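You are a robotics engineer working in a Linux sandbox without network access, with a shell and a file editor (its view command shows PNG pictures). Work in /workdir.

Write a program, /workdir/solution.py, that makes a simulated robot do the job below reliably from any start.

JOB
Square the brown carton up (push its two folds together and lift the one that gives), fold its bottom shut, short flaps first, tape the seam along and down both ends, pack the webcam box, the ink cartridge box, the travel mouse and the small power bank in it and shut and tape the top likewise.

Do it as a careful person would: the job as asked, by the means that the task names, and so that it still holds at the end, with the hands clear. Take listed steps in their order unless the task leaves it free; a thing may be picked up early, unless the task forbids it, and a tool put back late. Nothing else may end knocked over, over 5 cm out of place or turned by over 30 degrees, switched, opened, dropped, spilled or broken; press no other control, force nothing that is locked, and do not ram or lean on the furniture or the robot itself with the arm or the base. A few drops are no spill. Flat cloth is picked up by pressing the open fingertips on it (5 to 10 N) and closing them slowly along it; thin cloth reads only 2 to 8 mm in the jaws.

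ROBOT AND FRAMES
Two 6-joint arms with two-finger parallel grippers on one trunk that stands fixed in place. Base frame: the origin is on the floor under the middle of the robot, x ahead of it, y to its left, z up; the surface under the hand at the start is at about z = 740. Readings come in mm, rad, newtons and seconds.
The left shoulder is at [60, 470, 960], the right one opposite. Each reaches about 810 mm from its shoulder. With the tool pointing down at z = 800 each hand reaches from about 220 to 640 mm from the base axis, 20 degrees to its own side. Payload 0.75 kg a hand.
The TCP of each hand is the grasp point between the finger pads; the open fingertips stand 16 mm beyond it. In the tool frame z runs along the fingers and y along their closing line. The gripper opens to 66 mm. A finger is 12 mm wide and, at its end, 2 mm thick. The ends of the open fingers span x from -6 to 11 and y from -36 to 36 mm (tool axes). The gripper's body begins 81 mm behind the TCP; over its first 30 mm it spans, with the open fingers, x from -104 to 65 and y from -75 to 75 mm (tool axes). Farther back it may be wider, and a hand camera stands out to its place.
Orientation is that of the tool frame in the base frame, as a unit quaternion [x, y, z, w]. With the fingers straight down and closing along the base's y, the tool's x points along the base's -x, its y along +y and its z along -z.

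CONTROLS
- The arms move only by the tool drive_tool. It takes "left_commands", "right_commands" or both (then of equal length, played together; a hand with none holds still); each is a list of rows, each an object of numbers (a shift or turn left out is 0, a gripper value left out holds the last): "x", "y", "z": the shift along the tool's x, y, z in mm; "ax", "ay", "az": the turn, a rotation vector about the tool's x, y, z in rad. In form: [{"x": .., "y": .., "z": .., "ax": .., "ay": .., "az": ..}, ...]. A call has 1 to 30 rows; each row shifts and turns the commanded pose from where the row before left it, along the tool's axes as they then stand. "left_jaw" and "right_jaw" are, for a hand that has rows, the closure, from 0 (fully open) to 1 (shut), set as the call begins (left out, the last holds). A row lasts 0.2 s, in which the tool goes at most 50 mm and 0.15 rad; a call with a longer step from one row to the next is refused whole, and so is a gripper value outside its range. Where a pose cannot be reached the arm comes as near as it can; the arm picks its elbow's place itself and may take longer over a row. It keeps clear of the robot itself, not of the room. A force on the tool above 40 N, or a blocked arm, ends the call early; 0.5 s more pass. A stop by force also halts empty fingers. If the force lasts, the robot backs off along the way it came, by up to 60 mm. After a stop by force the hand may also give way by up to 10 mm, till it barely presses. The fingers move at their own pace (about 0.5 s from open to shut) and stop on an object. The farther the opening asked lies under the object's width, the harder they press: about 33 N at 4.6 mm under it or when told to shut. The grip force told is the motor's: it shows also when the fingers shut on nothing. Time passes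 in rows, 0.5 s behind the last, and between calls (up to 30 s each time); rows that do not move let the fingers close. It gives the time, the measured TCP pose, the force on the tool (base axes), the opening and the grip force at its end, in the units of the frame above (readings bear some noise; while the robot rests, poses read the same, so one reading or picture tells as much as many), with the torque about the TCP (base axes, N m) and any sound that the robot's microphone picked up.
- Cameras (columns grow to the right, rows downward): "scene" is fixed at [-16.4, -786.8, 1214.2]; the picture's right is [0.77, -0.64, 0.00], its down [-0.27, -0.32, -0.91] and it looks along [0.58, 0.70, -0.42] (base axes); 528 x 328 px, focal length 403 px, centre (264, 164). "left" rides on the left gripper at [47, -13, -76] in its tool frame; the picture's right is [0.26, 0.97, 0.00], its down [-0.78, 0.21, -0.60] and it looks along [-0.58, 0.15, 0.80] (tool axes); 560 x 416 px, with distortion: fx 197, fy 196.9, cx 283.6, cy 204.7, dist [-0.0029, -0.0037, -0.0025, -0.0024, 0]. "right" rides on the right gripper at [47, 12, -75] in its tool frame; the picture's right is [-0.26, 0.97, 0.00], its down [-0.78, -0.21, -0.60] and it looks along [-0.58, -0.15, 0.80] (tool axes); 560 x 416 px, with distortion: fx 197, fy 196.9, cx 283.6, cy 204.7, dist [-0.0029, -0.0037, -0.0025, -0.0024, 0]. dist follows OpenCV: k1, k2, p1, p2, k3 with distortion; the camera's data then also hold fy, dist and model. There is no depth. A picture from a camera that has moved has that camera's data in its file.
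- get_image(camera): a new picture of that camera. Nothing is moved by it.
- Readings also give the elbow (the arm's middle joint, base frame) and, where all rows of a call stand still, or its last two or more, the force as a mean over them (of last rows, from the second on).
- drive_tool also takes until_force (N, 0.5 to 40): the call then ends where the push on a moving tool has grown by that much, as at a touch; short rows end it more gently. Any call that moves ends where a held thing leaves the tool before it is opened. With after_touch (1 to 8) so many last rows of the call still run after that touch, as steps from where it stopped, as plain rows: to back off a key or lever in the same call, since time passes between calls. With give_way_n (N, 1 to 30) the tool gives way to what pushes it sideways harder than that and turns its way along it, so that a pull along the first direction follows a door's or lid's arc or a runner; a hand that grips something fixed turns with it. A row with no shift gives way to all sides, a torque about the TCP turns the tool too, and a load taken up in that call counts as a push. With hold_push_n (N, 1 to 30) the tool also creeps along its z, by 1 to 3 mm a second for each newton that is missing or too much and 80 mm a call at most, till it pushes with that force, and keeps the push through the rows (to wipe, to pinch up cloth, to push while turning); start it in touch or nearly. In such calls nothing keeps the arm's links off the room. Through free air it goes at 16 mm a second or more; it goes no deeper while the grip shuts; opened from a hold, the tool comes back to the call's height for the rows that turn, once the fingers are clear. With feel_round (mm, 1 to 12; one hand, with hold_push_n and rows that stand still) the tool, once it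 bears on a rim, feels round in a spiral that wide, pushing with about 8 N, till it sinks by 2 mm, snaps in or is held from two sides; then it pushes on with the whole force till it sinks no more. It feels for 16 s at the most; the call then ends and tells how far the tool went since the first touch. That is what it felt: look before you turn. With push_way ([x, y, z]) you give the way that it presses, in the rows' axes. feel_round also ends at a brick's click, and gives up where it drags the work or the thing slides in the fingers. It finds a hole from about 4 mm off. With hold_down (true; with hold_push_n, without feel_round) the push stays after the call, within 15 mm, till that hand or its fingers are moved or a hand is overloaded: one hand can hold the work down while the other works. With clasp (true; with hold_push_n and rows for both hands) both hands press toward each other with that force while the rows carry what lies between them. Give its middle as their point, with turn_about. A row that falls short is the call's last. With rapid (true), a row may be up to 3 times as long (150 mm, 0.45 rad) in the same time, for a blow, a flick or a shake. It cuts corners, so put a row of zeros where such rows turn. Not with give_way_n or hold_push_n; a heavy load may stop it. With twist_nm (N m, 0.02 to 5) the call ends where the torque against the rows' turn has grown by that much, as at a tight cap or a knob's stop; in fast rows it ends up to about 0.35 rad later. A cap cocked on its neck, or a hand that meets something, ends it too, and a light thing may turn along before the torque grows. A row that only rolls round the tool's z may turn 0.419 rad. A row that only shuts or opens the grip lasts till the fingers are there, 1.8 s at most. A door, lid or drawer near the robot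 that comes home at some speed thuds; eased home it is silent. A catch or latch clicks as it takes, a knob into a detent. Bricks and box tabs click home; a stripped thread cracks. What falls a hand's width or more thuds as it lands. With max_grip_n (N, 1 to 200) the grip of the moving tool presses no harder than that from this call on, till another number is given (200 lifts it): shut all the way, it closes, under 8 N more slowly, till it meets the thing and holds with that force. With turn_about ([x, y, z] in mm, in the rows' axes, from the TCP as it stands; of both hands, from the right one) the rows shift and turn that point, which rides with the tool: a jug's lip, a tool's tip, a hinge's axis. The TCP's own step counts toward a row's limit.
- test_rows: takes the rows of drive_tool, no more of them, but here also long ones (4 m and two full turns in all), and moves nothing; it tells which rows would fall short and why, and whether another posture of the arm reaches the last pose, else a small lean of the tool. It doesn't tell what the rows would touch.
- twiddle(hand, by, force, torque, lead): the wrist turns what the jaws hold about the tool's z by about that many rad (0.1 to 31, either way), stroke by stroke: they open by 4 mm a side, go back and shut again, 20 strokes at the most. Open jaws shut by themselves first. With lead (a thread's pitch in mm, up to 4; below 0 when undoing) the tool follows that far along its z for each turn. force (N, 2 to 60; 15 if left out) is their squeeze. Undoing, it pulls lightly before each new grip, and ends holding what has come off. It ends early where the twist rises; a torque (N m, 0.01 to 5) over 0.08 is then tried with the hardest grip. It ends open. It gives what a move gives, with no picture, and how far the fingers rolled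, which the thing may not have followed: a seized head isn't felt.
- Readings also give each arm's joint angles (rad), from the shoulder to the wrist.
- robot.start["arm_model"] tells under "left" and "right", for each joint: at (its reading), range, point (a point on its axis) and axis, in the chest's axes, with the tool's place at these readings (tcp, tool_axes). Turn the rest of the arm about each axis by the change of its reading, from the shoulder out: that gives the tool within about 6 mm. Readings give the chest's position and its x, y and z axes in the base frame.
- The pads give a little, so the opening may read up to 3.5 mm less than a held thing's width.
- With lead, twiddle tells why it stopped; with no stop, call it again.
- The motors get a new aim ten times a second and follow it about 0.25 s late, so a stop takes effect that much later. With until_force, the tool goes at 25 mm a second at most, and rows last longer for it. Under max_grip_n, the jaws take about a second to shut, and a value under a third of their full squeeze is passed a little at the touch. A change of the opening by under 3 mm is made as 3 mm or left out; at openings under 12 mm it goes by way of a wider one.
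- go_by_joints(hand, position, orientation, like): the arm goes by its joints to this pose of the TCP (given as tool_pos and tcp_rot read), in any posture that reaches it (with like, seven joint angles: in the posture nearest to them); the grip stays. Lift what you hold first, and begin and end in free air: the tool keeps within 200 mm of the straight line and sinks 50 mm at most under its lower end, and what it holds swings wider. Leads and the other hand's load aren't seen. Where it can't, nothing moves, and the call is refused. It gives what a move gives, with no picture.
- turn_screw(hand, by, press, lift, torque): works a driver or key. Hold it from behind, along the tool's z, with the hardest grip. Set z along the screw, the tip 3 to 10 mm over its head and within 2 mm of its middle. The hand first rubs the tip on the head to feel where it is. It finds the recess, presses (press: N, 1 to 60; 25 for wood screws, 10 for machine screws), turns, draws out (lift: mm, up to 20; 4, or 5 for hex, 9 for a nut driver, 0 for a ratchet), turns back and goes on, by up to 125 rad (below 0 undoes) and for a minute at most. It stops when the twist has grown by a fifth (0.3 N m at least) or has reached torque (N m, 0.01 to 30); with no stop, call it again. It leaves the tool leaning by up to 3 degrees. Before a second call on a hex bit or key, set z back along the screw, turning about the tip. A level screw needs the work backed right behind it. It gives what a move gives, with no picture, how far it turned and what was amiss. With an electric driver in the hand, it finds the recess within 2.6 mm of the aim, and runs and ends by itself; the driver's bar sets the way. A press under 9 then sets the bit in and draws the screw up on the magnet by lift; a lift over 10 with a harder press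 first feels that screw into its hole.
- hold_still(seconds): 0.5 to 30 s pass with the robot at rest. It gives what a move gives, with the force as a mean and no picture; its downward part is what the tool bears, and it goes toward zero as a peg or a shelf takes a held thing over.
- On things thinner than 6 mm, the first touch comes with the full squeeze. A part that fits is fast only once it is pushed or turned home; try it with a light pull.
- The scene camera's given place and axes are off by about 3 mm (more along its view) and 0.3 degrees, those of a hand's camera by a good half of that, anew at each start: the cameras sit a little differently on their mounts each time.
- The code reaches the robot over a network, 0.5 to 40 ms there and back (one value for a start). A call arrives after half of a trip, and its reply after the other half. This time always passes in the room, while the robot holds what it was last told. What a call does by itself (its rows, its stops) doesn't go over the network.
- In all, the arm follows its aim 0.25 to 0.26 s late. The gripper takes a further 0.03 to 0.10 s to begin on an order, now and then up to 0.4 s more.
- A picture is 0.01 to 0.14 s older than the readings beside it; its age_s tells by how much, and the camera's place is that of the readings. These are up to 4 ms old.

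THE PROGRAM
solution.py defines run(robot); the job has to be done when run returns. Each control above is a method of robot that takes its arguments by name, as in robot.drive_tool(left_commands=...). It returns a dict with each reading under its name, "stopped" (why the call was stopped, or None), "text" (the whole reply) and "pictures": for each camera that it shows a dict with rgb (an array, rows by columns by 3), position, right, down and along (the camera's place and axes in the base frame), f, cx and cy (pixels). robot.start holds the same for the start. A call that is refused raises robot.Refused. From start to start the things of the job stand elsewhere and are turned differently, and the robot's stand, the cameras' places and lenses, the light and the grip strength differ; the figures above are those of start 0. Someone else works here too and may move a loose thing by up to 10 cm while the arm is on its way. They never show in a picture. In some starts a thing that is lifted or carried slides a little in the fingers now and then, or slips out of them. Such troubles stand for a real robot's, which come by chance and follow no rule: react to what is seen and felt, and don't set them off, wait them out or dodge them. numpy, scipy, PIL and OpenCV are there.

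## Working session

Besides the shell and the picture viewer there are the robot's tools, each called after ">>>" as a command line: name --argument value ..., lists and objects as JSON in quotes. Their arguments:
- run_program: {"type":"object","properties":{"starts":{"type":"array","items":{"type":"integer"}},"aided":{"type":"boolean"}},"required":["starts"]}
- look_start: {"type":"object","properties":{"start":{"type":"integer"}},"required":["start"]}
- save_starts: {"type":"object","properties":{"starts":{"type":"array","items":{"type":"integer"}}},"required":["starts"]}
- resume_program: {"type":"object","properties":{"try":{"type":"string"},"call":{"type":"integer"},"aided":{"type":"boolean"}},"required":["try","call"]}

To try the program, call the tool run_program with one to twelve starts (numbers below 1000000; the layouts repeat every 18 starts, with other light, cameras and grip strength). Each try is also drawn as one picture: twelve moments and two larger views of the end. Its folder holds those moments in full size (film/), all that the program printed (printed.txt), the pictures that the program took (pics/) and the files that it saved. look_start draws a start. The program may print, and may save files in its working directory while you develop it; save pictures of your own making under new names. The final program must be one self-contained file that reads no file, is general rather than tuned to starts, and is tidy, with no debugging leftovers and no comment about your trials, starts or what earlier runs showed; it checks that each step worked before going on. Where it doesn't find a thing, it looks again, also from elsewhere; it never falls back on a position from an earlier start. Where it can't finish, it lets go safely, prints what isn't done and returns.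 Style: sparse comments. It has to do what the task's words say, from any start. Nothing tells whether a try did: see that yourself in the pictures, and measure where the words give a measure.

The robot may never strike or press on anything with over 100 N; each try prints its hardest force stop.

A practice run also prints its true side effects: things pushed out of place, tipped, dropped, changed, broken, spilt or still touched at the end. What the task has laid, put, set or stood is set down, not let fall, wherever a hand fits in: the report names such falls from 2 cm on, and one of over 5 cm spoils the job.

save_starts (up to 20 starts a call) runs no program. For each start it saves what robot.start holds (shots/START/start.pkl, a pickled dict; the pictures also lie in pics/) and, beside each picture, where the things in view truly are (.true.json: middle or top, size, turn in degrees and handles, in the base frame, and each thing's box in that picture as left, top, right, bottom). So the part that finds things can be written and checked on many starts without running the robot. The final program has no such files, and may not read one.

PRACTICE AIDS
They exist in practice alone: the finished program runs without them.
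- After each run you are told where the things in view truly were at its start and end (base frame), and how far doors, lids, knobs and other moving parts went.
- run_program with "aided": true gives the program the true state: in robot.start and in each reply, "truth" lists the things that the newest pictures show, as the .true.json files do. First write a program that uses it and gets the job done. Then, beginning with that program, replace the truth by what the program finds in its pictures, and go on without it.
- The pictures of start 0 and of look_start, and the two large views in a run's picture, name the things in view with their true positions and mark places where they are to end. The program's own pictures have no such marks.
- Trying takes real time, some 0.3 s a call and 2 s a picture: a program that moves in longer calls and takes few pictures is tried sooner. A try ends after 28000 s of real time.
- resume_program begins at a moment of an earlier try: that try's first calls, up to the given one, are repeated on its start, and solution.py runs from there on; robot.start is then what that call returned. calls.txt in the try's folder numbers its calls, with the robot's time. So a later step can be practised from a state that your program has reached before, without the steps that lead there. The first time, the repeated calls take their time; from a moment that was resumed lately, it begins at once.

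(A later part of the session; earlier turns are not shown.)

```bash
cd /workdir && cat src/p6_job.py src/p2_body.py; sed -n 255,389p src/p4_shapes.py
```

```text
class Job(Handling, Shaping, Closing, Taping):
    """Each step looks first and acts only if its work is not done; it returns True once it sees that it is."""

    TRIES = 7

    def steps(self):
        return [('finding the things', self.survey),
                ('clearing room for the carton', self.clear_table),
                ('squaring the carton up', self.square_up),
                ('standing it bottom up', lambda: self.stand_up(False)),
                ('shutting and taping its bottom', self.shut),
                ('laying it on its side', self.lay_down),
                ('standing it on its bottom', lambda: self.stand_up(True)),
                ('packing it', self.pack),
                ('shutting and taping its top', self.shut),
                ('putting the tape gun back', self.tidy_gun)]

    def shut(self):
        if self.carton.shut and self.is_taped():
            return True
        self.see_upper_end()
        self.close()
        self.seal()

    def withdraw(self, hand):
        pose = self.body.pose(hand)
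        back, height = -30 * pose[1][:, 2], 1020 - pose[0][2]
        if hand == 'right' and self.held:
            x, y, z = self.roller()
            back = 30 * np.sign(x) * self.carton.pose[1][:, 0] * (z < 5 and abs(y) < 110)
            height = 90 - z
        if height > 10:
            inward = 0.3 * height * toward(self.body.arms[hand].radial(pose[0]) + 180)
            self.body.go(step=20, rest=1, **{hand: [moved(pose, back), moved(pose, back + 0.7 * height * EZ),
                                                    moved(pose, back + height * EZ + inward)]})
        self.body.travel(**{hand: ASIDE[hand]})

    def back_off(self):
        """Gets the hands clear, and lays down what they hold."""
        body = self.body
        if self.held and body.opening('right') < 10:
            self.held, body.load['right'] = None, np.zeros((0, 3))
        if not self.carried and 1.5 < body.opening('left') < 10:
            body.grip('left', 40)
        if not self.held and body.opening('right') > 1.5:
            body.grip('right', 66)
        for hand in 2 * (HANDS[::-1] if self.held else HANDS):
            with suppress(Setback):
                self.withdraw(hand)
        if self.carried:
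            self.put_down()
        if self.held:
            self.return_gun()

    def recover(self, trouble):
        print('Setback:', trouble)
        for _ in range(3):
            with suppress(Exception):
                return self.back_off()

    def complete(self, step):
        for _ in range(self.TRIES):
            try:
                if step():
                    return True
            except Exception as trouble:
                self.recover(trouble)
        return False

    def run(self):
        steps = self.steps()
        while steps and self.complete(steps[0][1]):
            del steps[0]
        if steps:
            self.recover('no further try is left')
        print('Not done: ' + ', '.join(name for name, _ in steps) if steps else 'The job is done.')


def run(robot):
    Job(robot).run()


# ---------------------------------------------------------------- moving

class Body:
    """Drives the arms to true poses and takes pictures."""

    SAG = vec(0, 0, 5)

    def __init__(self, robot):
        self.robot = robot
        self.reply = robot.start
        self.arms = {hand: Arm(hand) for hand in HANDS}
        self.scene_mount = np.zeros(6)
        self.gains = {camera: np.ones(3) for camera in HANDS + ('scene',)}
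        self.aim = {hand: self.reading(hand) for hand in HANDS}
        self.goal = dict(self.aim)
        self.bias = {hand: (np.zeros(3), np.zeros(3)) for hand in HANDS}
        self.load = {hand: np.zeros((0, 3)) for hand in HANDS}
        self.obstacles = []
        self.heard = ''

    def reading(self, hand):
        return vec(*self.reply[hand + '_tool_pos']), Rotation.from_quat(self.reply[hand + '_tcp_rot']).as_matrix()

    def joints(self, hand):
        return np.degrees(self.reply[hand + '_joint angles'])[[0, 1, 3, 4, 5, 6]]

    def opening(self, hand):
        return self.reply[hand + '_opening']

    def pose(self, hand):
        arm = self.arms[hand]
        return arm.carry(self.reading(hand), self.joints(hand), arm.offsets)

    def command_for(self, hand, pose):
        arm = self.arms[hand]
        position, rotation = arm.carry(pose, arm.solve(pose), -arm.offsets)
        return arm.within_reach((position + self.bias[hand][0], rot(self.bias[hand][1]) @ rotation))

    def play(self, tracks, rest=0, **options):
        """Sends the hands along lists of commanded poses, one row for each."""
        rows = {}
        for hand, track in tracks.items():
            steps = [np.r_[a[1].T @ (b[0] - a[0]), np.radians(a[1].T @ turn_between(a[1], b[1]))]
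                     for a, b in zip([self.aim[hand]] + track, track)] + [np.zeros(6)] * rest
            rows[hand] = [dict(zip(('x', 'y', 'z', 'ax', 'ay', 'az'), map(float, step))) for step in steps]
        for first in range(0, max(map(len, rows.values())), 30):
            self.reply = self.robot.drive_tool(**{hand + '_commands': rows[hand][first:first + 30] for hand in rows},
                                               **options)
            self.heard += ' '.join(line for line in self.reply['text'].splitlines() if 'heard' in line)
            if self.reply['stopped'] or 'out of reach' in self.reply['text']:
                for hand in tracks:
                    self.aim[hand], self.goal[hand] = self.reading(hand), self.pose(hand)
                raise Setback(self.reply['stopped'] or 'a pose was out of reach')
            self.aim.update({hand: track[:first + 30][-1] for hand, track in tracks.items() if track})

    def go(self, step=30, rest=0, **ways):
        """Moves hands along straight lines through poses; further arguments go to the drive."""
        paths = {hand: ways.pop(hand) for hand in HANDS if hand in ways}
        paths = {hand: path if isinstance(path, list) else [path] for hand, path in paths.items()}
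        tracks = {hand: [self.aim[hand]] for hand in paths}
        for poses in zip(*paths.values()):
            legs = {hand: (tracks[hand][-1], self.command_for(hand, pose)) for hand, pose in zip(paths, poses)}
            count = max(max(norm(b[0] - a[0]) / step, norm(turn_between(a[1], b[1])) / 7) for a, b in legs.values())
            done = 0
            while done < 0.9999:
                share = min(1 / np.ceil(count + 1e-6), 1 - done)
                for _ in range(4):
                    ahead = {hand: blend(*legs[hand], done + share) for hand in legs}
                    swing = max(np.abs(wrap(self.arms[hand].solve(ahead[hand])
                                            - self.arms[hand].solve(tracks[hand][-1]))).max() for hand in legs)
                    if swing < 11:
                        break
                    share /= 2
                else:
                    share *= 2
                done += share
                for hand in legs:
                    tracks[hand].append(ahead[hand])
        self.play({hand: track[1:] for hand, track in tracks.items()}, rest, **ways)
        self.goal.update({hand: path[-1] for hand, path in paths.items()})

    def settle(self, *hands, within=2.5):
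        """Takes up what the soft joints leave of the way."""
        for _ in range(2):
            off = []
            for hand in hands:
                (position, rotation), goal = self.pose(hand), self.goal[hand]
                if within < norm(goal[0] - position) < 45:
                    shift, turn = self.bias[hand]
                    self.bias[hand] = shift + goal[0] - position, turn + turn_between(rotation, goal[1])
                    off.append(hand)
            if off:
                self.go(rest=1, **{hand: self.goal[hand] for hand in off})

    def lift(self, height, *hands):
        self.go(step=25, **{hand: moved(self.pose(hand), height * EZ) for hand in hands})

    def clearance(self, hand, pose):
        points = placed(np.r_[HAND_POINTS, self.load[hand]], pose)
        return min(points[:, 2].min() - TABLE - 55, room(points, self.obstacles))

    def swing(self, hand, pose):
        """A way by the joints, arched as far as it takes to keep clear."""
        arm = self.arms[hand]
        start, end = arm.solve(self.aim[hand]), arm.solve(self.command_for(hand, pose))
        if not arm.allows(end):
            raise Setback('a pose is out of reach')
        shares = np.linspace(0, 1, 25)[:, None]
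        needed = min(35, *(self.clearance(hand, arm.pose(q)) - 2 for q in (start, end)))
        best = None
        for arch in (0, 6, 12, 20, 30):
            way = start + shares * (end - start) - arch * np.sin(np.pi * shares) ** 0.7 * vec(0, 1, 0, 0, 0, 0)
            gap = min(self.clearance(hand, arm.pose(q)) for q in way)
            if best is None or gap > best[0]:
                best = gap, way
            if gap >= needed:
                break
        return best[1]

    def travel(self, step=38, rest=2, **ways):
        """Takes hands through free air to poses."""
        poses = {hand: ways.pop(hand) for hand in HANDS if hand in ways}
        routes, count = {}, 1
        for hand, pose in poses.items():
            self.bias[hand] = self.SAG, np.zeros(3)
            way = self.swing(hand, pose)
            stops = [self.arms[hand].pose(q) for q in way]
            costs = np.cumsum([0] + [max(norm(b[0] - a[0]) / step, norm(turn_between(a[1], b[1])) / 7.5,
                                         np.abs(change).max() / 10, 1e-6)
                                     for a, b, change in zip(stops, stops[1:], np.diff(way, axis=0))])
            routes[hand] = way, costs / costs[-1]
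            count = max(count, int(costs[-1]) + 2)
        shares = np.linspace(0, 1, count + 1)[1:]
        self.play({hand: [self.arms[hand].pose(vec(*(np.interp(share, costs, joint) for joint in way.T)))
                          for share in shares] for hand, (way, costs) in routes.items()}, rest, **ways)
        self.goal.update(poses)

    def grip(self, hand, width, force=200):
        for _ in range(2):
            with suppress(Setback):
                return self.play({hand: []}, 6 if width == 0 else 3, max_grip_n=force, **{hand + '_jaw': 1 - width / 66})

    def wait(self, seconds):
        self.reply = self.robot.hold_still(seconds=seconds)

    def look(self, *cameras):
        return [View(self, camera, self.robot.get_image(camera=camera)['pictures'][camera]) for camera in cameras]
            'orange': lambda: (red - green > 0.36) & (green - blue > 0.52),
            'white': lambda: (np.abs(red - blue - 0.1) < 0.2) & (np.abs(red - green) < 0.18) & (green > 4.6),
            'wood': lambda: (np.abs(red - blue - 0.65) < 0.22) & (np.abs(red - green - 0.24) < 0.1) & (green > 4.2)}[colour]()


class Plan:
    """The table from above, as a grid."""

    CELL = 4.0

    def __init__(self, xs=(140, 860), ys=(-900, 640)):
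        self.x, self.y = np.arange(*xs, self.CELL), np.arange(*ys, self.CELL)
        self.points = np.stack(np.meshgrid(self.x, self.y, [TABLE], indexing='ij'), axis=-1)[:, :, 0]

    def paint(self, views, image_of, height=0):
        """The mean of what the views show at a height over the table; steep, near views count most."""
        total, weights = 0, 1e-9
        for view in views:
            points = self.points + height * EZ
            rays = view.position - points
            weight = (rays[..., 2] ** 2 * view.focal[0] / (rays ** 2).sum(axis=2) ** 1.5) ** 2
            weight = weight * (view.read(view.clear, points) > 0.99)
            total, weights = total + weight * view.read(image_of(view), points), weights + weight
        return total / (weights + 2e-4)

    def share(self, views, colour, height=0):
        return self.paint(views, lambda view: coloured(view.shades(), colour), height)

    def spots(self, views, colour, height, radius, allowed=True):
        """Middles of patches of a colour, the plainest first."""
        share = self.share(views, colour, height)
        strength = allowed * (cv2.GaussianBlur(share, None, 0.5 * radius / self.CELL)
                              - cv2.GaussianBlur(share, None, 2.5 * radius / self.CELL))
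        for _ in range(3):
            spot, value = self.points.reshape(-1, 3)[strength.argmax()], strength.max()
            if value > 0.06:
                yield spot, value
            strength[np.linalg.norm(self.points - spot, axis=2) < 2.5 * radius] = 0


def balance(body, views):
    """Sets the cameras' gains so that the table has the same colour in all of them."""
    patch = corners(range(330, 560, 10), range(-560, 100, 10), (TABLE,))[None]
    for camera, gain in body.gains.items():
        colours = np.concatenate([view.read(view.rgb, patch)[view.read(view.clear, patch) > 0.99]
                                  for view in views if view.camera == camera] + [WOOD[None]])
        colours = colours[np.abs(np.log((colours[:, 0] + 1) / (colours[:, 2] + 1)) - 0.68) < 0.25]
        gain[:] = WOOD / np.median(colours[colours[:, 0] >= np.median(colours[:, 0])], axis=0)


def sharpest(views, point, number):
    """The views that have the point and its surroundings largest."""
    ring = point + corners((-60, 0, 60), (-60, 0, 60), (0,))[None]
    return sorted(views, key=lambda view: -view.read(view.clear, ring).mean() * view.focal[0]
                  * (view.position - point)[2] / norm(view.position - point) ** 2)[:number]


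def find_item(views, attitudes, plan, allowed, sure=0.25):
    """The item where its colour and its edges are seen, or None."""
    found = [(0, None)]
    for item, weight in attitudes:
        shape = item.shape()
        for spot, strength in plan.spots(views, item.colour, 0.8 * item.size[2], 24, allowed):
            near = sharpest(views, spot, 5)
            poses = [(spot, rot(EZ, yaw)) for yaw in range(0, 180, 15)]
            shifts = np.c_[corners(range(-16, 17, 4), range(-16, 17, 4), (0,)), np.zeros((81, 3))]
            poses.sort(key=lambda pose: -support(near, shape, pose, shifts, 4)[0].max())
            for pose in poses[:2]:
                pose, quality = fit(near, shape, pose, sliding(18, 14))
                found.append((weight * quality * strength ** 0.5 * (quality > sure), replace(item, pose=pose)))
    return max(found, key=lambda result: result[0])[1]


def find_outline(views, attitudes, plan, allowed):
    """The item by its edges alone, for white on white."""
    spots, found = plan.points[allowed], [(0.44, None)]
    tiles = np.round(spots[:, :2] / 100)
    for item, weight in attitudes:
        shape, guesses = item.shape(), []
        for tile, yaw in product(np.unique(tiles, axis=0), range(0, 180, 9)):
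            inside = spots[(tiles == tile).all(axis=1)]
            middle = inside.mean(axis=0)
            scores = support(views, shape, (middle, rot(EZ, yaw)), np.c_[inside - middle, 0 * inside], 3)[0]
            guesses.append((scores.max(), (inside[scores.argmax()], rot(EZ, yaw))))
        for _, guess in sorted(guesses, key=lambda guess: -guess[0])[:8]:
            pose, quality = fit(views, shape, guess, sliding(8, 7))
            found.append((weight * quality, replace(item, pose=pose)))
    return max(found, key=lambda result: result[0])[1]


def find_flat_carton(views):
    found = []
    for x in (310, 410, 510):
        near = sharpest(views, vec(x, -230, TABLE), 6)
        for yaw in range(-130, -49, 20):
            carton = Carton.lying((x, -170), yaw, 2)
            found.append(Carton(fit(near, carton.shape(), carton.pose, sliding(1, 12) * (60, 230, 0, 0, 0, 1))[0], 2))
    carton = max(found, key=lambda carton: carton.evidence(views, 3))
    carton, quality = carton.fitted(sharpest(views, carton.pose[0], 8), 8, 3)
    return carton if quality > 0.25 else None


def find_gun(views, plan):
    """The gun's pose, lying flat and pointing ahead, and how well it shows."""
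    found = [(None, 0)]
    for spot, _ in plan.spots(views, 'blue', 54, 30, plan.points[..., 1] < -200):
        near = sharpest(views, spot, 6)
        poses = [(spot + 29 * EZ - rot(EZ, yaw) @ HUB, rot(EZ, yaw)) for yaw in range(-70, 71, 4)]
        pose = max(poses, key=lambda pose: support(near, GUN, pose, grain=6)[0][0])
        found.append(fit(near, GUN, pose, sliding(15, 6)))
    return max(found, key=lambda result: result[1])


def find_fallen_gun(views, plan):
    """The same for a gun that points anywhere and may stand on either edge."""
    found, shifts = [(None, 0)], np.c_[corners(range(-72, 73, 8), range(-72, 73, 8), (0,)), np.zeros((361, 3))]
    for (spot, _), rest in product(plan.spots(views, 'blue', 45, 30, plan.points[..., 1] < -150), GUN_RESTS):
        near, guesses = sharpest(views, spot, 4), []
        for rotation in (rot(EZ, yaw) @ rest for yaw in range(0, 360, 8)):
            origin = spot - rotation @ HUB / 2 * (1, 1, 0) - (GUN_POINTS @ rest[2]).min() * EZ
            scores, count = support(near, GUN, (origin, rotation), shifts, 6)
            guesses.append((scores.max() * count ** 0.5, (origin + shifts[scores.argmax(), :3], rotation)))
        guesses.sort(key=lambda guess: -guess[0])
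        found += [fit(near, GUN, pose, sliding(15, 8)) for _, pose in guesses[:2]]
    return max(found, key=lambda result: result[1])


def map_table(views, plan):
    """The wooden top's front edge and left edge, and the cells that show a bare top."""
    wood, white = plan.share(views, 'wood') > 0.5, plan.share(views, 'white') > 0.5
    front = plan.x[np.argmax(wood[:, (plan.y > -700) & (plan.y < 100)].mean(axis=1) > 0.6)]
    deep = (plan.x > front) & (plan.x < front + 450)
    left = plan.y[np.flatnonzero(wood[deep].mean(axis=0) > 0.3)[-1]]
    x, y = plan.points[..., 0], plan.points[..., 1]
    return front, left, (x > front) & ((wood & (y < left)) | (white & (y > left + 15)))
```

```bash
cd /workdir && cat src/p1_geometry.py | sed -n 1,220p; sed -n 150,254p src/p4_shapes.py; cat src/dev.py src/mk.py
```

```text
"""Makes up a flat carton, tapes its bottom, packs four things into it and tapes its top."""
from contextlib import suppress
from dataclasses import dataclass, replace
from itertools import combinations, cycle, product

import cv2
import numpy as np
from scipy.spatial import ConvexHull, KDTree
from scipy.spatial.transform import Rotation

EX, EY, EZ = np.eye(3)
HANDS = ('left', 'right')
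TABLE = 740.0


class Setback(Exception):
    """A step went wrong and may be tried again."""


class Missing(Setback):
    """An item is not seen on the table."""


# ---------------------------------------------------------------- geometry
# Lengths are mm and angles degrees. A pose is a pair (position, rotation matrix).

def vec(*values):
    return np.array(values, float)


def norm(v):
    return float(np.linalg.norm(v))


def unit(v):
    return v / (np.linalg.norm(v, axis=-1, keepdims=True) + 1e-12)


def capped(v, length):
    return v * min(1, length / (norm(v) + 1e-12))


def sin(angle):
    return np.sin(np.radians(angle))


def cos(angle):
    return np.cos(np.radians(angle))


def wrap(angle, period=360):
    return (angle + period / 2) % period - period / 2


def heading(v):
    return float(np.degrees(np.arctan2(v[1], v[0])))


def toward(azimuth):
    return vec(cos(azimuth), sin(azimuth), 0)


def rot(axis, angle=1.0):
    return cv2.Rodrigues(np.radians(np.asarray(axis, float) * angle))[0]


def turn_between(a, b):
    return np.degrees(Rotation.from_matrix(b @ a.T).as_rotvec())


def blend(a, b, share):
    return a[0] + share * (b[0] - a[0]), rot(turn_between(a[1], b[1]), share) @ a[1]


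def moved(pose, shift):
    return pose[0] + shift, pose[1]


def placed(points, pose):
    return pose[0] + points @ pose[1].T


def joined(outer, inner):
    return placed(inner[0], outer), outer[1] @ inner[1]


def inverse(pose):
    return -pose[0] @ pose[1], pose[1].T


def frame(z, y):
    z = unit(z)
    y = unit(y - z * (y @ z))
    return np.c_[np.cross(y, z), y, z]


def tool(azimuth, lean=0, roll=0):
    """Fingers leaning from straight down toward the azimuth."""
    return rot(EZ, azimuth) @ rot(EY, 180 - lean) @ rot(EZ, roll)


TIP, FRONT_OF_TIP, BACK_OF_TIP = (3, 0, 16), (-4, 0, 16), (9, 0, 16)


def on(point, rotation, spot=TIP):
    """The pose that brings a spot of the tool to the point."""
    return point - rotation @ vec(*spot), rotation


def corners(xs, ys, zs):
    return np.array(list(product(xs, ys, zs)), float)


def hand_parts(opening):
    """The gripper as convex lumps in the tool frame."""
    gap = opening / 2
    fingers = [np.r_[corners((-4, 10), (gap, gap + 2), (16,)), corners((-26, 26), (gap, gap + 26), (-43, -72))]
               * (1, side, 1) for side in (1, -1)]
    return fingers + [corners((-30, 30), (-75, 75), (-72, -98)), corners((40, 62), (-22, 22), (-72, -95)),
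                      corners((-118, -70), (-21, 21), (-100, -143)), corners((-35, 35), (-35, 35), (-98, -220))]


HAND_POINTS = vec(*(a + share * (b - a) for part in hand_parts(66) for a, b in combinations(part, 2)
                    for share in (0, 0.33, 0.67, 1)))


def room(points, blocks):
    """How far the points keep from blocks, each a pose and half sizes."""
    return min([(np.abs(placed(points, inverse(pose))) - half).max(axis=1).min() for pose, half in blocks] + [999])


class Arm:
    LOW = vec(-172, -100, 30, -172, 4, -172)
    HIGH = vec(172, 68, 170, 172, 124, 172)
    STIFFNESS = vec(66, 280, 280, 70, 200, 10)
    UPPER, LOWER, HAND, CRANK = 305.9, 300.0, 200.0, 11.23

    def __init__(self, name):
        self.side = 1 if name == 'left' else -1
        self.shoulder = vec(60, 470 * self.side, 960)
        self.offsets = np.zeros(6)
        self.mount = np.zeros(6)

    def chain(self, q):
        """Joint axes, points on them and the tool's pose."""
        upper = rot(EZ, -self.side * q[0])
        lower = upper @ rot(EY, q[1] + q[2])
        rolled = lower @ rot(EZ, -self.side * q[3])
        hand = rolled @ rot(EY, q[4]) @ rot(EZ, -self.side * q[5])
        elbow = self.shoulder + self.UPPER * upper @ rot(EY, q[1] + self.CRANK)[:, 2]
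        wrist = elbow + self.LOWER * lower[:, 2]
        axes = [-self.side * EZ, upper[:, 1], upper[:, 1], -self.side * lower[:, 2], rolled[:, 1],
                -self.side * hand[:, 2]]
        points = [self.shoulder, self.shoulder, elbow, wrist, wrist, wrist]
        return np.array(axes), np.array(points), (wrist + self.HAND * hand[:, 2], hand)

    def pose(self, q):
        return self.chain(q)[2]

    def stretch(self, pose):
        return norm(pose[0] - self.HAND * pose[1][:, 2] - self.shoulder)

    def solve(self, pose):
        wrist = pose[0] - self.HAND * pose[1][:, 2] - self.shoulder
        bend = np.arccos(np.clip((wrist @ wrist - self.UPPER ** 2 - self.LOWER ** 2)
                                 / (2 * self.UPPER * self.LOWER), -1, 1))
        slope = (np.arctan2(norm(wrist[:2]), wrist[2])
                 - np.arctan2(self.LOWER * np.sin(bend), self.UPPER + self.LOWER * np.cos(bend)))
        slope, bend = np.degrees([slope, bend])
        m = (rot(EZ, heading(wrist)) @ rot(EY, slope + bend)).T @ pose[1]
        return vec(-self.side * heading(wrist), slope - self.CRANK, bend + self.CRANK,
                   -self.side * heading(m[:, 2]), np.degrees(np.arccos(np.clip(m[2, 2], -1, 1))),
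                   -self.side * heading((-m[2, 0], m[2, 1])))

    def allows(self, q):
        return bool((q > self.LOW).all() and (q < self.HIGH).all())

    def within_reach(self, pose):
        """The pose, drawn in a little if the arm would be overstretched."""
        for _ in range(20):
            q = self.solve(pose)
            if q[1] < self.HIGH[1] - 1 and q[2] > self.LOW[2] + 2:
                break
            pose = moved(pose, 2 * unit(self.shoulder - pose[0] + self.HAND * pose[1][:, 2]))
        return pose

    def ease(self, pose):
        """Above zero where the arm holds the pose well clear of its limits."""
        q = self.solve(pose)
        return min(575 - self.stretch(pose), 3 * (64 - q[1]), 2 * (160 - q[2]), 2 * (160 - abs(q[3])), 3 * (q[4] - 15),
                   2 * (162 - abs(q[5])))

    def radial(self, point):
        return heading(point - self.shoulder)

    def touching(self, point):
        """Shut fingers on a point, as upright as the reach lets them be."""
        return max((on(point, tool(self.radial(point), lean), BACK_OF_TIP) for lean in range(15, 51, 5)),
                   key=lambda pose: min(15, self.ease(pose)))

    def gaze(self, target, distance, lean, azimuth=None):
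        """The pose in which the hand's camera sees the target past the fingers."""
        azimuth = self.radial(target) if azimuth is None else azimuth
        poses = [on(target - (distance + farther) * tool(azimuth, lean + flatter + 7)[:, 2], tool(azimuth, lean + flatter),
                    (47, -13 * self.side, -76))
                 for farther, flatter in ((0, 0), (0, 8), (0, 16), (40, 24), (100, 26), (200, 30), (0, -12), (0, -24))]
        return max(poses, key=lambda pose: min(0, self.ease(pose)))

    def carry(self, pose, q, change):
        """Where something fixed to the tool gets to when the joints change."""
        before, after = self.pose(q), self.pose(q + change)
        turn = after[1] @ before[1].T
        return after[0] + turn @ (pose[0] - before[0]), turn @ pose[1]

    def bearing(self, pose, force, point):
        """The command under which the soft arm, held at the pose, pushes on the point with the force."""
        q = self.solve(pose)
        axes, points, _ = self.chain(q)
        torques = np.cross(axes, point - points) @ force / 1000
        return self.carry(pose, q, np.degrees(torques / self.STIFFNESS))
    def on_flap(self, index, angle, out, along=0, off=0):
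        """A point that far out on an upper flap at this angle, and off its outer face."""
        hinge = ((-111, along, -3.5), (111, along, -3.5), (along, 76), (along, -76))[index]
        return self.rim(*hinge) + out * self.flap_way(index, angle) + off * self.flap_way(index, angle - 90)

    def sheared(self, shear):
        if self.upright:
            return replace(self, shear=shear)
        return self.lying(self.spot, self.yaw, shear, upper=self.upper, lower=self.lower)

    def folded(self, index, angle):
        return replace(self, upper=self.upper[:index] + (angle,) + self.upper[index + 1:])

    def shape(self):
        lean, half = 75 * cos(self.shear), 75 * sin(self.shear) + 2
        posts = vec((-111 + lean, -half, 0), (-111 - lean, half, 0), (111 - lean, half, 0), (111 + lean, -half, 0))
        walls = [(posts[i], posts[(i + 1) % 4], height) for i, height in ((0, 47), (2, 47), (1, 50.5), (3, 50.5))]
        lumps = [sheet(a - height * EZ, b - height * EZ, b + height * EZ, a + height * EZ) for a, b, height in walls]
        for end, angles in ((EZ, self.upper), (-EZ, self.lower)):
            for (a, b, height), angle in zip(walls, angles):
                along = unit(b - a)
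                out = 75.5 * (cos(angle) * end + sin(angle) * np.cross(along, EZ))
                a, b = a + 3 * along + height * end, b - 3 * along + height * end
                lumps.append(sheet(a, b, b + out, a + out))
        return lumps

    def block(self):
        points = np.concatenate([lump.points for lump in self.shape()])
        low, high = points.min(axis=0), points.max(axis=0)
        return (placed((low + high) / 2, self.pose), self.pose[1]), (high - low) / 2

    def evidence(self, views, grain=2.0, demand=0.15):
        quality, count = support(views, self.shape(), self.pose, grain=grain)
        return (quality[0] - demand) * count

    def fitted(self, views, shift, turn):
        pose, quality = fit(views, self.shape(), self.pose, sliding(shift, turn))
        return replace(self, pose=pose), quality

    def with_flaps_seen(self, views, indices, angles):
        """Where the views leave it open, a flap is taken to be where it was expected."""
        carton = self
        for index in indices:
            carton = max((carton.folded(index, angle) for angle in angles if index < 2 or angle < 96),
                         key=lambda c: c.evidence(views, 4, 0.4) + 28 * (abs(c.upper[index] - self.upper[index]) < 11))
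            carton = max((carton.folded(index, carton.upper[index] + change) for change in range(-4, 5, 2)),
                         key=lambda c: c.evidence(views, 2, 0.4))
        return carton


@dataclass(frozen=True)
class Item:
    """Its pose is that of the middle of its foot; x runs along its length."""
    name: str
    colour: str
    size: tuple
    bite: float
    rounded: bool = False
    pose: tuple = None

    def shape(self):
        length, width, height = self.size
        if not self.rounded:
            return [Lump(corners((-length / 2, length / 2), (-width / 2, width / 2), (0, height)))]
        return [Lump(vec(*(13 * EZ + (cos(rise) * toward(angle) + sin(rise) * EZ)
                           * (length / 2, width / 2, height - 13 if rise > 0 else 13)
                           for rise in (-50, -20, 0, 20, 40, 60, 80) for angle in range(0, 360, 15))))]

    def block(self):
        return moved(self.pose, self.size[2] / 2 * EZ), vec(*self.size) / 2

    def rolled(self):
        return replace(self, size=(self.size[0], self.size[2], self.size[1]))

    def attitudes(self):
        """As it was last seen, and on its other side, where a slip may leave it; each with a weight."""
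        return [(self, 1)] + [(self.rolled(), 0.9)] * (not self.rounded and abs(self.size[1] - self.size[2]) > 5)

    def grip(self, pitch, turn):
        """The hand's pose on it, leaning along its length."""
        yaw = heading(self.pose[1][:, 0]) + turn
        return on(self.pose[0] + 0.6 * pitch * toward(yaw) + (self.size[2] - self.bite) * EZ, tool(yaw, pitch))


ITEMS = (Item('ink cartridge box', 'purple', (90, 36, 48), 19), Item('webcam box', 'green', (85, 52, 50), 21),
         Item('travel mouse', 'red', (94, 55, 33), 26, True), Item('small power bank', 'white', (98, 44, 23), 17))
ROLLER, HUB = vec(236.5, -33, 0), vec(130, 28, 0)
GUN = [Lump(corners((-55, 75), (-9.5, 9.5), (-15, 15))), drum(*HUB[:2], 52, (-24, 24)), drum(*HUB[:2], 36, (-25, 25)),
       drum(*ROLLER[:2], 12, (-26, 26)),
       Lump(vec(*((x, y, z) for x, y in ((53, -15), (235, -38), (242, -28), (160, 43), (53, 43)) for z in (-29, -26))))]
GUN_POINTS = np.concatenate([lump.points for lump in GUN])
GUN_RESTS = np.eye(3), rot(EX, -90) @ rot(EZ, -22), rot(EX, 90) @ rot(EZ, 7)


# ---------------------------------------------------------------- finding things

WOOD = vec(165, 128, 83)


def coloured(shades, colour):
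    red, green, blue = np.moveaxis(shades, -1, 0)
    return {'green': lambda: (green - red > 0.12) & (green - blue > 0.02),
            'purple': lambda: (blue - green > 0.12) & (red - green > 0.03),
            'red': lambda: (red - green > 0.65) & (green - blue < 0.35),
            'blue': lambda: (blue - red > 0.3) & (green > red),


import pickle, time, zlib, base64, traceback, io
class Pk(pickle.Pickler):
    def persistent_id(s,o): return (type(o).__name__,o.__dict__) if type(o).__name__ in('Arm','Carton','Item') else None
class Unpk(pickle.Unpickler):
    def persistent_load(s,p): o=object.__new__(globals()[p[0]]);o.__dict__.update(p[1]);return o
def dumps(o): f=io.BytesIO();Pk(f).dump(o);return f.getvalue()
def loads(b): return Unpk(io.BytesIO(b)).load()
np.set_printoptions(precision=1, suppress=True, linewidth=220)
def log(*a):
    with open('log.txt','a') as f: print(*a,file=f)
class Spy:
    def __init__(s,r,n=0): s.r=r;s.start=r.start;s.n=s.n0=n;s.T={};s.shots=[];s.last={k:v for k,v in r.start.items() if k not in('pictures','truth')};s.note(r.start)
    def note(s,r):
        for t in r.get('truth') or []: s.T[t['name'].replace('brown carton ','')]=dict(t,n=s.n)
    def fresh(s): return {k:v for k,v in s.T.items() if v['n']>s.n0}
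    def __getattr__(s,k):
        if k=='Refused': return s.r.Refused
        def call(**kw):
            s.n+=1;r=getattr(s.r,k)(**kw)
            if k=='get_image':
                s.note(r);p=dict(r['pictures'][kw['camera']]);del p['rgb']
                s.shots.append(dict(n=s.n,n0=s.n0,camera=kw['camera'],pic=p,reply=s.last,T=s.fresh(),tag=TAG[0]))
            else:
                s.n0=s.n;s.last={k:v for k,v in r.items() if k not in('pictures','truth')}
                ex=[l for l in r['text'].split('\n') if 'stopped in' in l or 'out of reach' in l or 'heard' in l or 'left the' in l]
                if [e for e in ex if e.replace(',rip','')!='heard: rip'] or r['stopped']: log('   !!',s.n,r['clock'],(r['stopped'] or '')[:90],[e[:100] for e in ex if 'stopped in' not in e])
            return r
        return call
TAG=['']
class Halt(BaseException): pass
def true_carton(T,guess):
    sh=T.get('right wall',T.get('left wall',{'now':guess.shear}))['now'];s=75*cos(sh);h=75*sin(sh)
    M={'front':(-s,h+1.5,50.5),'back':(s,-h-1.5,50.5),'left':(-111.5,0,47),'right':(111.5,0,47)};P=[];Q=[];A=[]
    for n,m in M.items():
        for e,k in(('top',1),('bottom',-1)):
            t=T.get('%s %s flap'%(n,e))
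            if t: P.append(vec(*m)*(1,1,k));Q.append(t['pivot']);A.append(t['now'])
    if len(P)<3: return None
    P=np.array(P);Q=np.array(Q);R=Rotation.align_vectors(Q-Q.mean(0),P-P.mean(0))[0].as_matrix();C=Q.mean(0)-R@P.mean(0)
    S=max((np.diag(vec(*d)) for d in((1,1,1),(-1,-1,1),(1,-1,-1),(-1,1,-1))),key=lambda S:np.trace(guess.pose[1].T@R@S))
    up,lo=list(guess.upper),list(guess.lower)
    for p,a in zip(P@S,A):
        i=(0 if p[0]<0 else 1) if abs(p[0])>100 else (2 if p[1]>0 else 3)
        (up if p[2]>0 else lo)[i]=a
    return Carton((C,R@S),sh if S[2,2]>0 else 180-sh,tuple(up),tuple(lo))
def show(c): return 'none' if c is None else '%s yaw %.1f tilt %.0f sh %.0f up %s lo %s'%(c.pose[0],c.yaw,min(np.degrees(np.arccos(np.clip(np.abs(c.pose[1][2]),0,1)))),c.shear,np.round(c.upper).astype(int).tolist(),np.round(c.lower).astype(int).tolist())
def true_roller(T,hand):
    g=T.get('blue tape gun')
    if not g: return None
    h=vec(*g['handles'][0]);d=unit(vec(*g['centre'])-h);v0=-hand[1][:,1]
    p=unit(v0-d*(v0@d));k=np.arctan2(17.5,95.25);u=d*np.cos(k)-p*np.sin(k);v=p*np.cos(k)+d*np.sin(k)
    return h,np.c_[u,v,np.cross(u,v)]
_fit=fit;QUAL=[0]
def fit(*a,**k):
    r=_fit(*a,**k);QUAL[0]=r[1];return r
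class Dev(Job):
    OVERRIDE=False;depth=0
    def say(s,*a): r=s.body.robot;log('  %d %.0fs'%(r.n,r.last['clock']),*a)
    def mark(s,what,**k):
        r=s.body.robot;s.marks.append(dict(n=r.n,n0=r.n0,what=what,tag=TAG[0],carton=s.carton,**k))
    def checked(s,what,f,views,*a,**k):
        if s.depth: return f(views,*a,**k)
        s.depth=1;err=None;t=time.process_time();s.mark(what,args=a,kw=k)
        try: out=f(views,*a,**k)
        except Setback as e: err=e
        finally: s.depth=0
        c=s.carton;tr=true_carton(s.body.robot.fresh(),c)
        s.say(what,'q %.2f cpu %.1f'%(QUAL[0],time.process_time()-t),err or '',show(c))
        if tr:
            d=c.pose[0]-tr.pose[0];dy=wrap(c.yaw-tr.yaw);fl=max([abs(c.upper[i]-tr.upper[i]) for i in a[0]]) if what=='flaps' else 0
            bad=err or norm(d[:2])>10 or abs(dy)>4 or fl>10 or (what=='shear' and abs(c.shear-tr.shear)>6)
            log('        BAD err',d,'%.1f'%dy,'true',show(tr)) if bad else log('            err',d[:2],'%.1f'%dy,*(('sh %.0f'%tr.shear,np.round(tr.upper)) if what!='locate' else ()))
            if bad and s.OVERRIDE and norm(turn_between(tr.pose[1],rot(EZ,tr.yaw-c.yaw)@c.pose[1]))<12:
                s.carton=replace(tr,pose=(tr.pose[0],rot(EZ,tr.yaw-c.yaw)@c.pose[1]),upper=tr.upper if what=='flaps' else c.upper,lower=c.lower)
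                return {'locate':s.carton,'shear':tr.shear}.get(what) or min(tr.upper[i] for i in a[0])
        if err: raise err
        return out
    def locate(s,*a,**k): return s.checked('locate',super().locate,*a,**k)
    def see_shear(s,*a,**k): return s.checked('shear',super().see_shear,*a,**k)
    def see_flaps(s,*a,**k): return s.checked('flaps',super().see_flaps,*a,**k)
    def peek(s,what):
        s.body.robot.get_image(camera='scene');s.say(what,'true',show(true_carton(s.body.robot.fresh(),s.carton)),'F',s.body.reply['left_force'],s.body.reply['right_force'])
    def see_item(s,name,views,reach):
        s.mark('item',item=s.items[name],reach=reach);t=time.process_time();it=super().see_item(name,views,reach);tr=s.body.robot.fresh().get(name)
        s.say('item',name[:6],reach,'cpu %.1f'%(time.process_time()-t),it and (it.pose[0][:2].round().tolist(),round(heading(it.pose[1][:,0]))),
              tr and it and ('err',(it.pose[0]-tr['centre'])[:2].round().tolist(),round(wrap(heading(it.pose[1][:,0])-tr['yaw']-90*(tr['size'][0]<tr['size'][1]),180)),tr['tilt']) or tr and tr['centre'])
        return it
    def still_there(s,item,views,sure):
        s.mark('still',item=item);ok=super().still_there(item,views,sure);tr=s.body.robot.fresh().get(item.name)
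        s.say('still',ok,'q %.2f'%QUAL[0],tr and (item.pose[0]-tr['centre'])[:2]);return ok
    def is_packed(s,name):
        ok=super().is_packed(name);s.mark('packed',item=s.items[name]);T=s.body.robot.fresh();t=T.get(name);c=true_carton(T,s.carton) or s.carton
        s.say('packed',name[:6],ok,t and ((placed(vec(*t['centre']),inverse(c.pose))+50.5*EZ).round().tolist(),t['tilt']));return ok
    def tape_cover(s,views):
        s.mark('tape');r=super().tape_cover(views);s.say('tape',r);return r
    def see_gun(s):
        super().see_gun();t=s.body.robot.fresh().get('blue tape gun');s.say('gun at',s.gun[0][:2],round(heading(s.gun[1][:,0])),'true',t and t['handles'][0])
    def gunerr(s):
        h=s.body.pose('right');g=true_roller(s.body.robot.fresh(),h)
        if g:
            c=true_carton(s.body.robot.fresh(),s.carton) or s.carton;X,Y,_=c.pose[1].T;u=g[1][:,0];t=joined(inverse(h),g)
            log('        err true',placed(placed(ROLLER,g),inverse(c.pose)).round()-50*EZ,'box',(s.carton.pose[0]-c.pose[0])[:2].round(),round(s.carton.yaw-c.yaw,1))
            return t
    def see_gun_in_hand(s,views,span):
        s.mark('gun',held=s.held,span=span);m=s.roller();p=s.pivot_of(s.held);r=super().see_gun_in_hand(views,span);s.held=h=r or s.held;g=joined(s.body.pose('right'),h);X,Y,_=s.carton.pose[1].T;u=g[1][:,0]
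        s.say('gun q %.2f'%QUAL[0],'seen',s.roller().round(),'was',m.round(),'piv %.0f/%.0f'%(p,s.pivot_of(h)),'lean %.0f side %.0f'%(np.degrees(np.arctan2(u@X,-u[2])),np.degrees(np.arcsin(u@Y))));t=s.gunerr()
        if span>20 and t: s.say('hang piv %.0f'%s.pivot_of(t),inverse(t)[0].round(),'F',s.body.reply['right_finger_force'])
        return r
    def roll(s,*a,**k):
        r=super().roll(*a,**k);s.say('roll',[np.round(x).tolist() for x in a[-1]],s.body.heard.replace('heard: ','') or '-',s.roller().round(),'op %.1f'%s.body.opening('right'))
        if PEEK and abs(a[-1][0])>120: s.body.look('scene');s.gunerr()
        return r
    def miss(s,hand,flap,along,angle,out):
        r=super().miss(hand,flap,along,angle,out);b=s.body
        if PEEK:
            if b.robot.n==b.robot.n0: b.robot.get_image(camera='scene')
            c=true_carton(b.robot.fresh(),s.carton)
            if c:
                d=placed(vec(*TIP),b.pose(hand))-c.on_flap(flap,0,0,along)
                t='%s%d %.0f>%.0f m%.0f,%.0f r%.0f'%(hand[0],flap,angle,c.upper[flap],r@s.carton.flap_way(flap,angle+90),r@s.carton.flap_way(flap,angle),d@c.flap_way(flap,c.upper[flap]))
                if s.bn==b.robot.n: open('log.txt','a').write('        err '+t+'\n')
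                else: log('   b',b.robot.n,'box',((c.pose[0]-s.carton.pose[0])@s.carton.pose[1])[:2].round().astype(int),'%.0f sh%.0f'%(c.yaw-s.carton.yaw,c.shear),t)
                s.bn=b.robot.n
        return r
    bn=0
    def checkpoint(j,n,nxt):
        r=j.body.robot;TAG[0]=n;log('==',n,'call',r.n,'clock',r.last['clock'],'real %.0f'%(time.time()-j.t0))
        if n in j.saved: return
        j.saved.add(n)
        open('ck_%s.txt'%n,'wb').write(base64.b64encode(zlib.compress(dumps(dict(n=r.n,next=nxt,job={k:v for k,v in j.__dict__.items() if k not in('body','left','right','marks','plan','OVERRIDE','saved','t0','last','leans','fails')},body={k:v for k,v in j.body.__dict__.items() if k not in('robot','reply')})))))
        j.dump()
        if n==j.last: raise Halt
    def dump(j):
        b=j.body;r=b.robot
        open('data.pkl','wb').write(dumps(dict(shots=r.shots,T=r.T,start=r.last,marks=j.marks,gains=b.gains,cal=[(a.offsets,a.mount) for a in b.arms.values()]+[b.scene_mount])))
    def seal(j):
        j.say('straddle height %.0f'%(j.body.pose('left')[0]-j.straddling(90,0)[0])[2])
        n='seal2' if j.carton.lower[0] else 'seal';j.checkpoint(n,n);super().seal()
    def recover(j,trouble):
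        tb=traceback.extract_tb(trouble.__traceback__) if isinstance(trouble,Exception) else []
        j.say('SETBACK',('' if isinstance(trouble,Setback) else 'Error '+type(trouble).__name__+' ')+str(trouble)[:80],'@',' '.join('%s:%d'%(f.name,f.lineno) for f in tb if f.name not in('complete','play','go','checked','roll'))[-110:])
        j.body.look(*CAMERAS);j.carton and log('    true',show(true_carton(j.body.robot.fresh(),j.carton)))
        j.fails+=1
        if j.fails>MAXFAIL: raise Halt
        super().recover(trouble)
PEEK=True;MAXFAIL=7
NAMES='survey clear square stand close tip stand2 pack close2 tidy'.split()
def devrun(robot,resume=None,first=None,last=None,override=False):
    st=loads(zlib.decompress(base64.b64decode(resume))) if resume and robot.start['clock']>1 else None
    r=Spy(robot,st['n'] if st else 0);j=Dev(r);j.OVERRIDE=override;j.marks=[];b=j.body;j.saved=set();j.t0=time.time();j.last=last;j.fails=0
    if st:
        j.__dict__.update(st['job']);b.__dict__.update(st['body']);j.left,j.right=b.arms.values();j.handled=None;first=first or st['next'];j.backdrop=j.backdrop if j.backdrop is not None else np.zeros((0,3))
        if first in('tip','stand2','pack','close2','seal2'): j.gun_home=j.gun_home or j.gun
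    else: first='survey'
    try:
        if first.startswith('seal'):
            j.carton=replace(j.carton,shear=90);first=first.replace('seal','close')
            try: j.seal()
            except Setback as e: j.recover(e)
            j.saved.add(first)
        for n,(_,f) in list(zip(NAMES,j.steps()))[NAMES.index(first):]:
            j.checkpoint(n,n)
            if not j.complete(f): log('GAVE UP',n);break
        else: log('DONE',show(true_carton(r.T,j.carton)))
    except Halt: pass
    except Exception:
        log('FAILED',TAG[0],traceback.format_exc()[-700:])
    log('end call',r.n,'clock',r.last['clock'],'real %.0f'%(time.time()-j.t0));j.dump()
"""python src/mk.py [RUN:STEP ...] [first=STEP] [last=STEP] [ov] [x=extra.py]"""
import sys,glob,subprocess
a=[x.split(':') for x in sys.argv[1:] if ':' in x];k=dict(x.split('=') for x in sys.argv[1:] if '=' in x);ck={}
for run,step in a:
    d=glob.glob('/workdir/runs/%s'%run)[0];l=[l.split() for l in open(d+'/log.txt') if l.startswith("== "+step+" ")][0]
    ck[float(l[5])]=open(d+'/ck_%s.txt'%step).read();print(run,step,'call',l[3])
open('/workdir/src/e.py','w').write('def run(robot):\n    ck=%r\n    devrun(robot,ck and ck[min(ck,key=lambda t:abs(t-robot.start["clock"]))],%r,%r,%r)\n'%(ck,k.get('first'),k.get('last'),'ov' in sys.argv))
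subprocess.run([sys.executable,'/workdir/src/build.py','dev.py']+([k['x']] if 'x' in k else [])+['e.py'],check=True)
```

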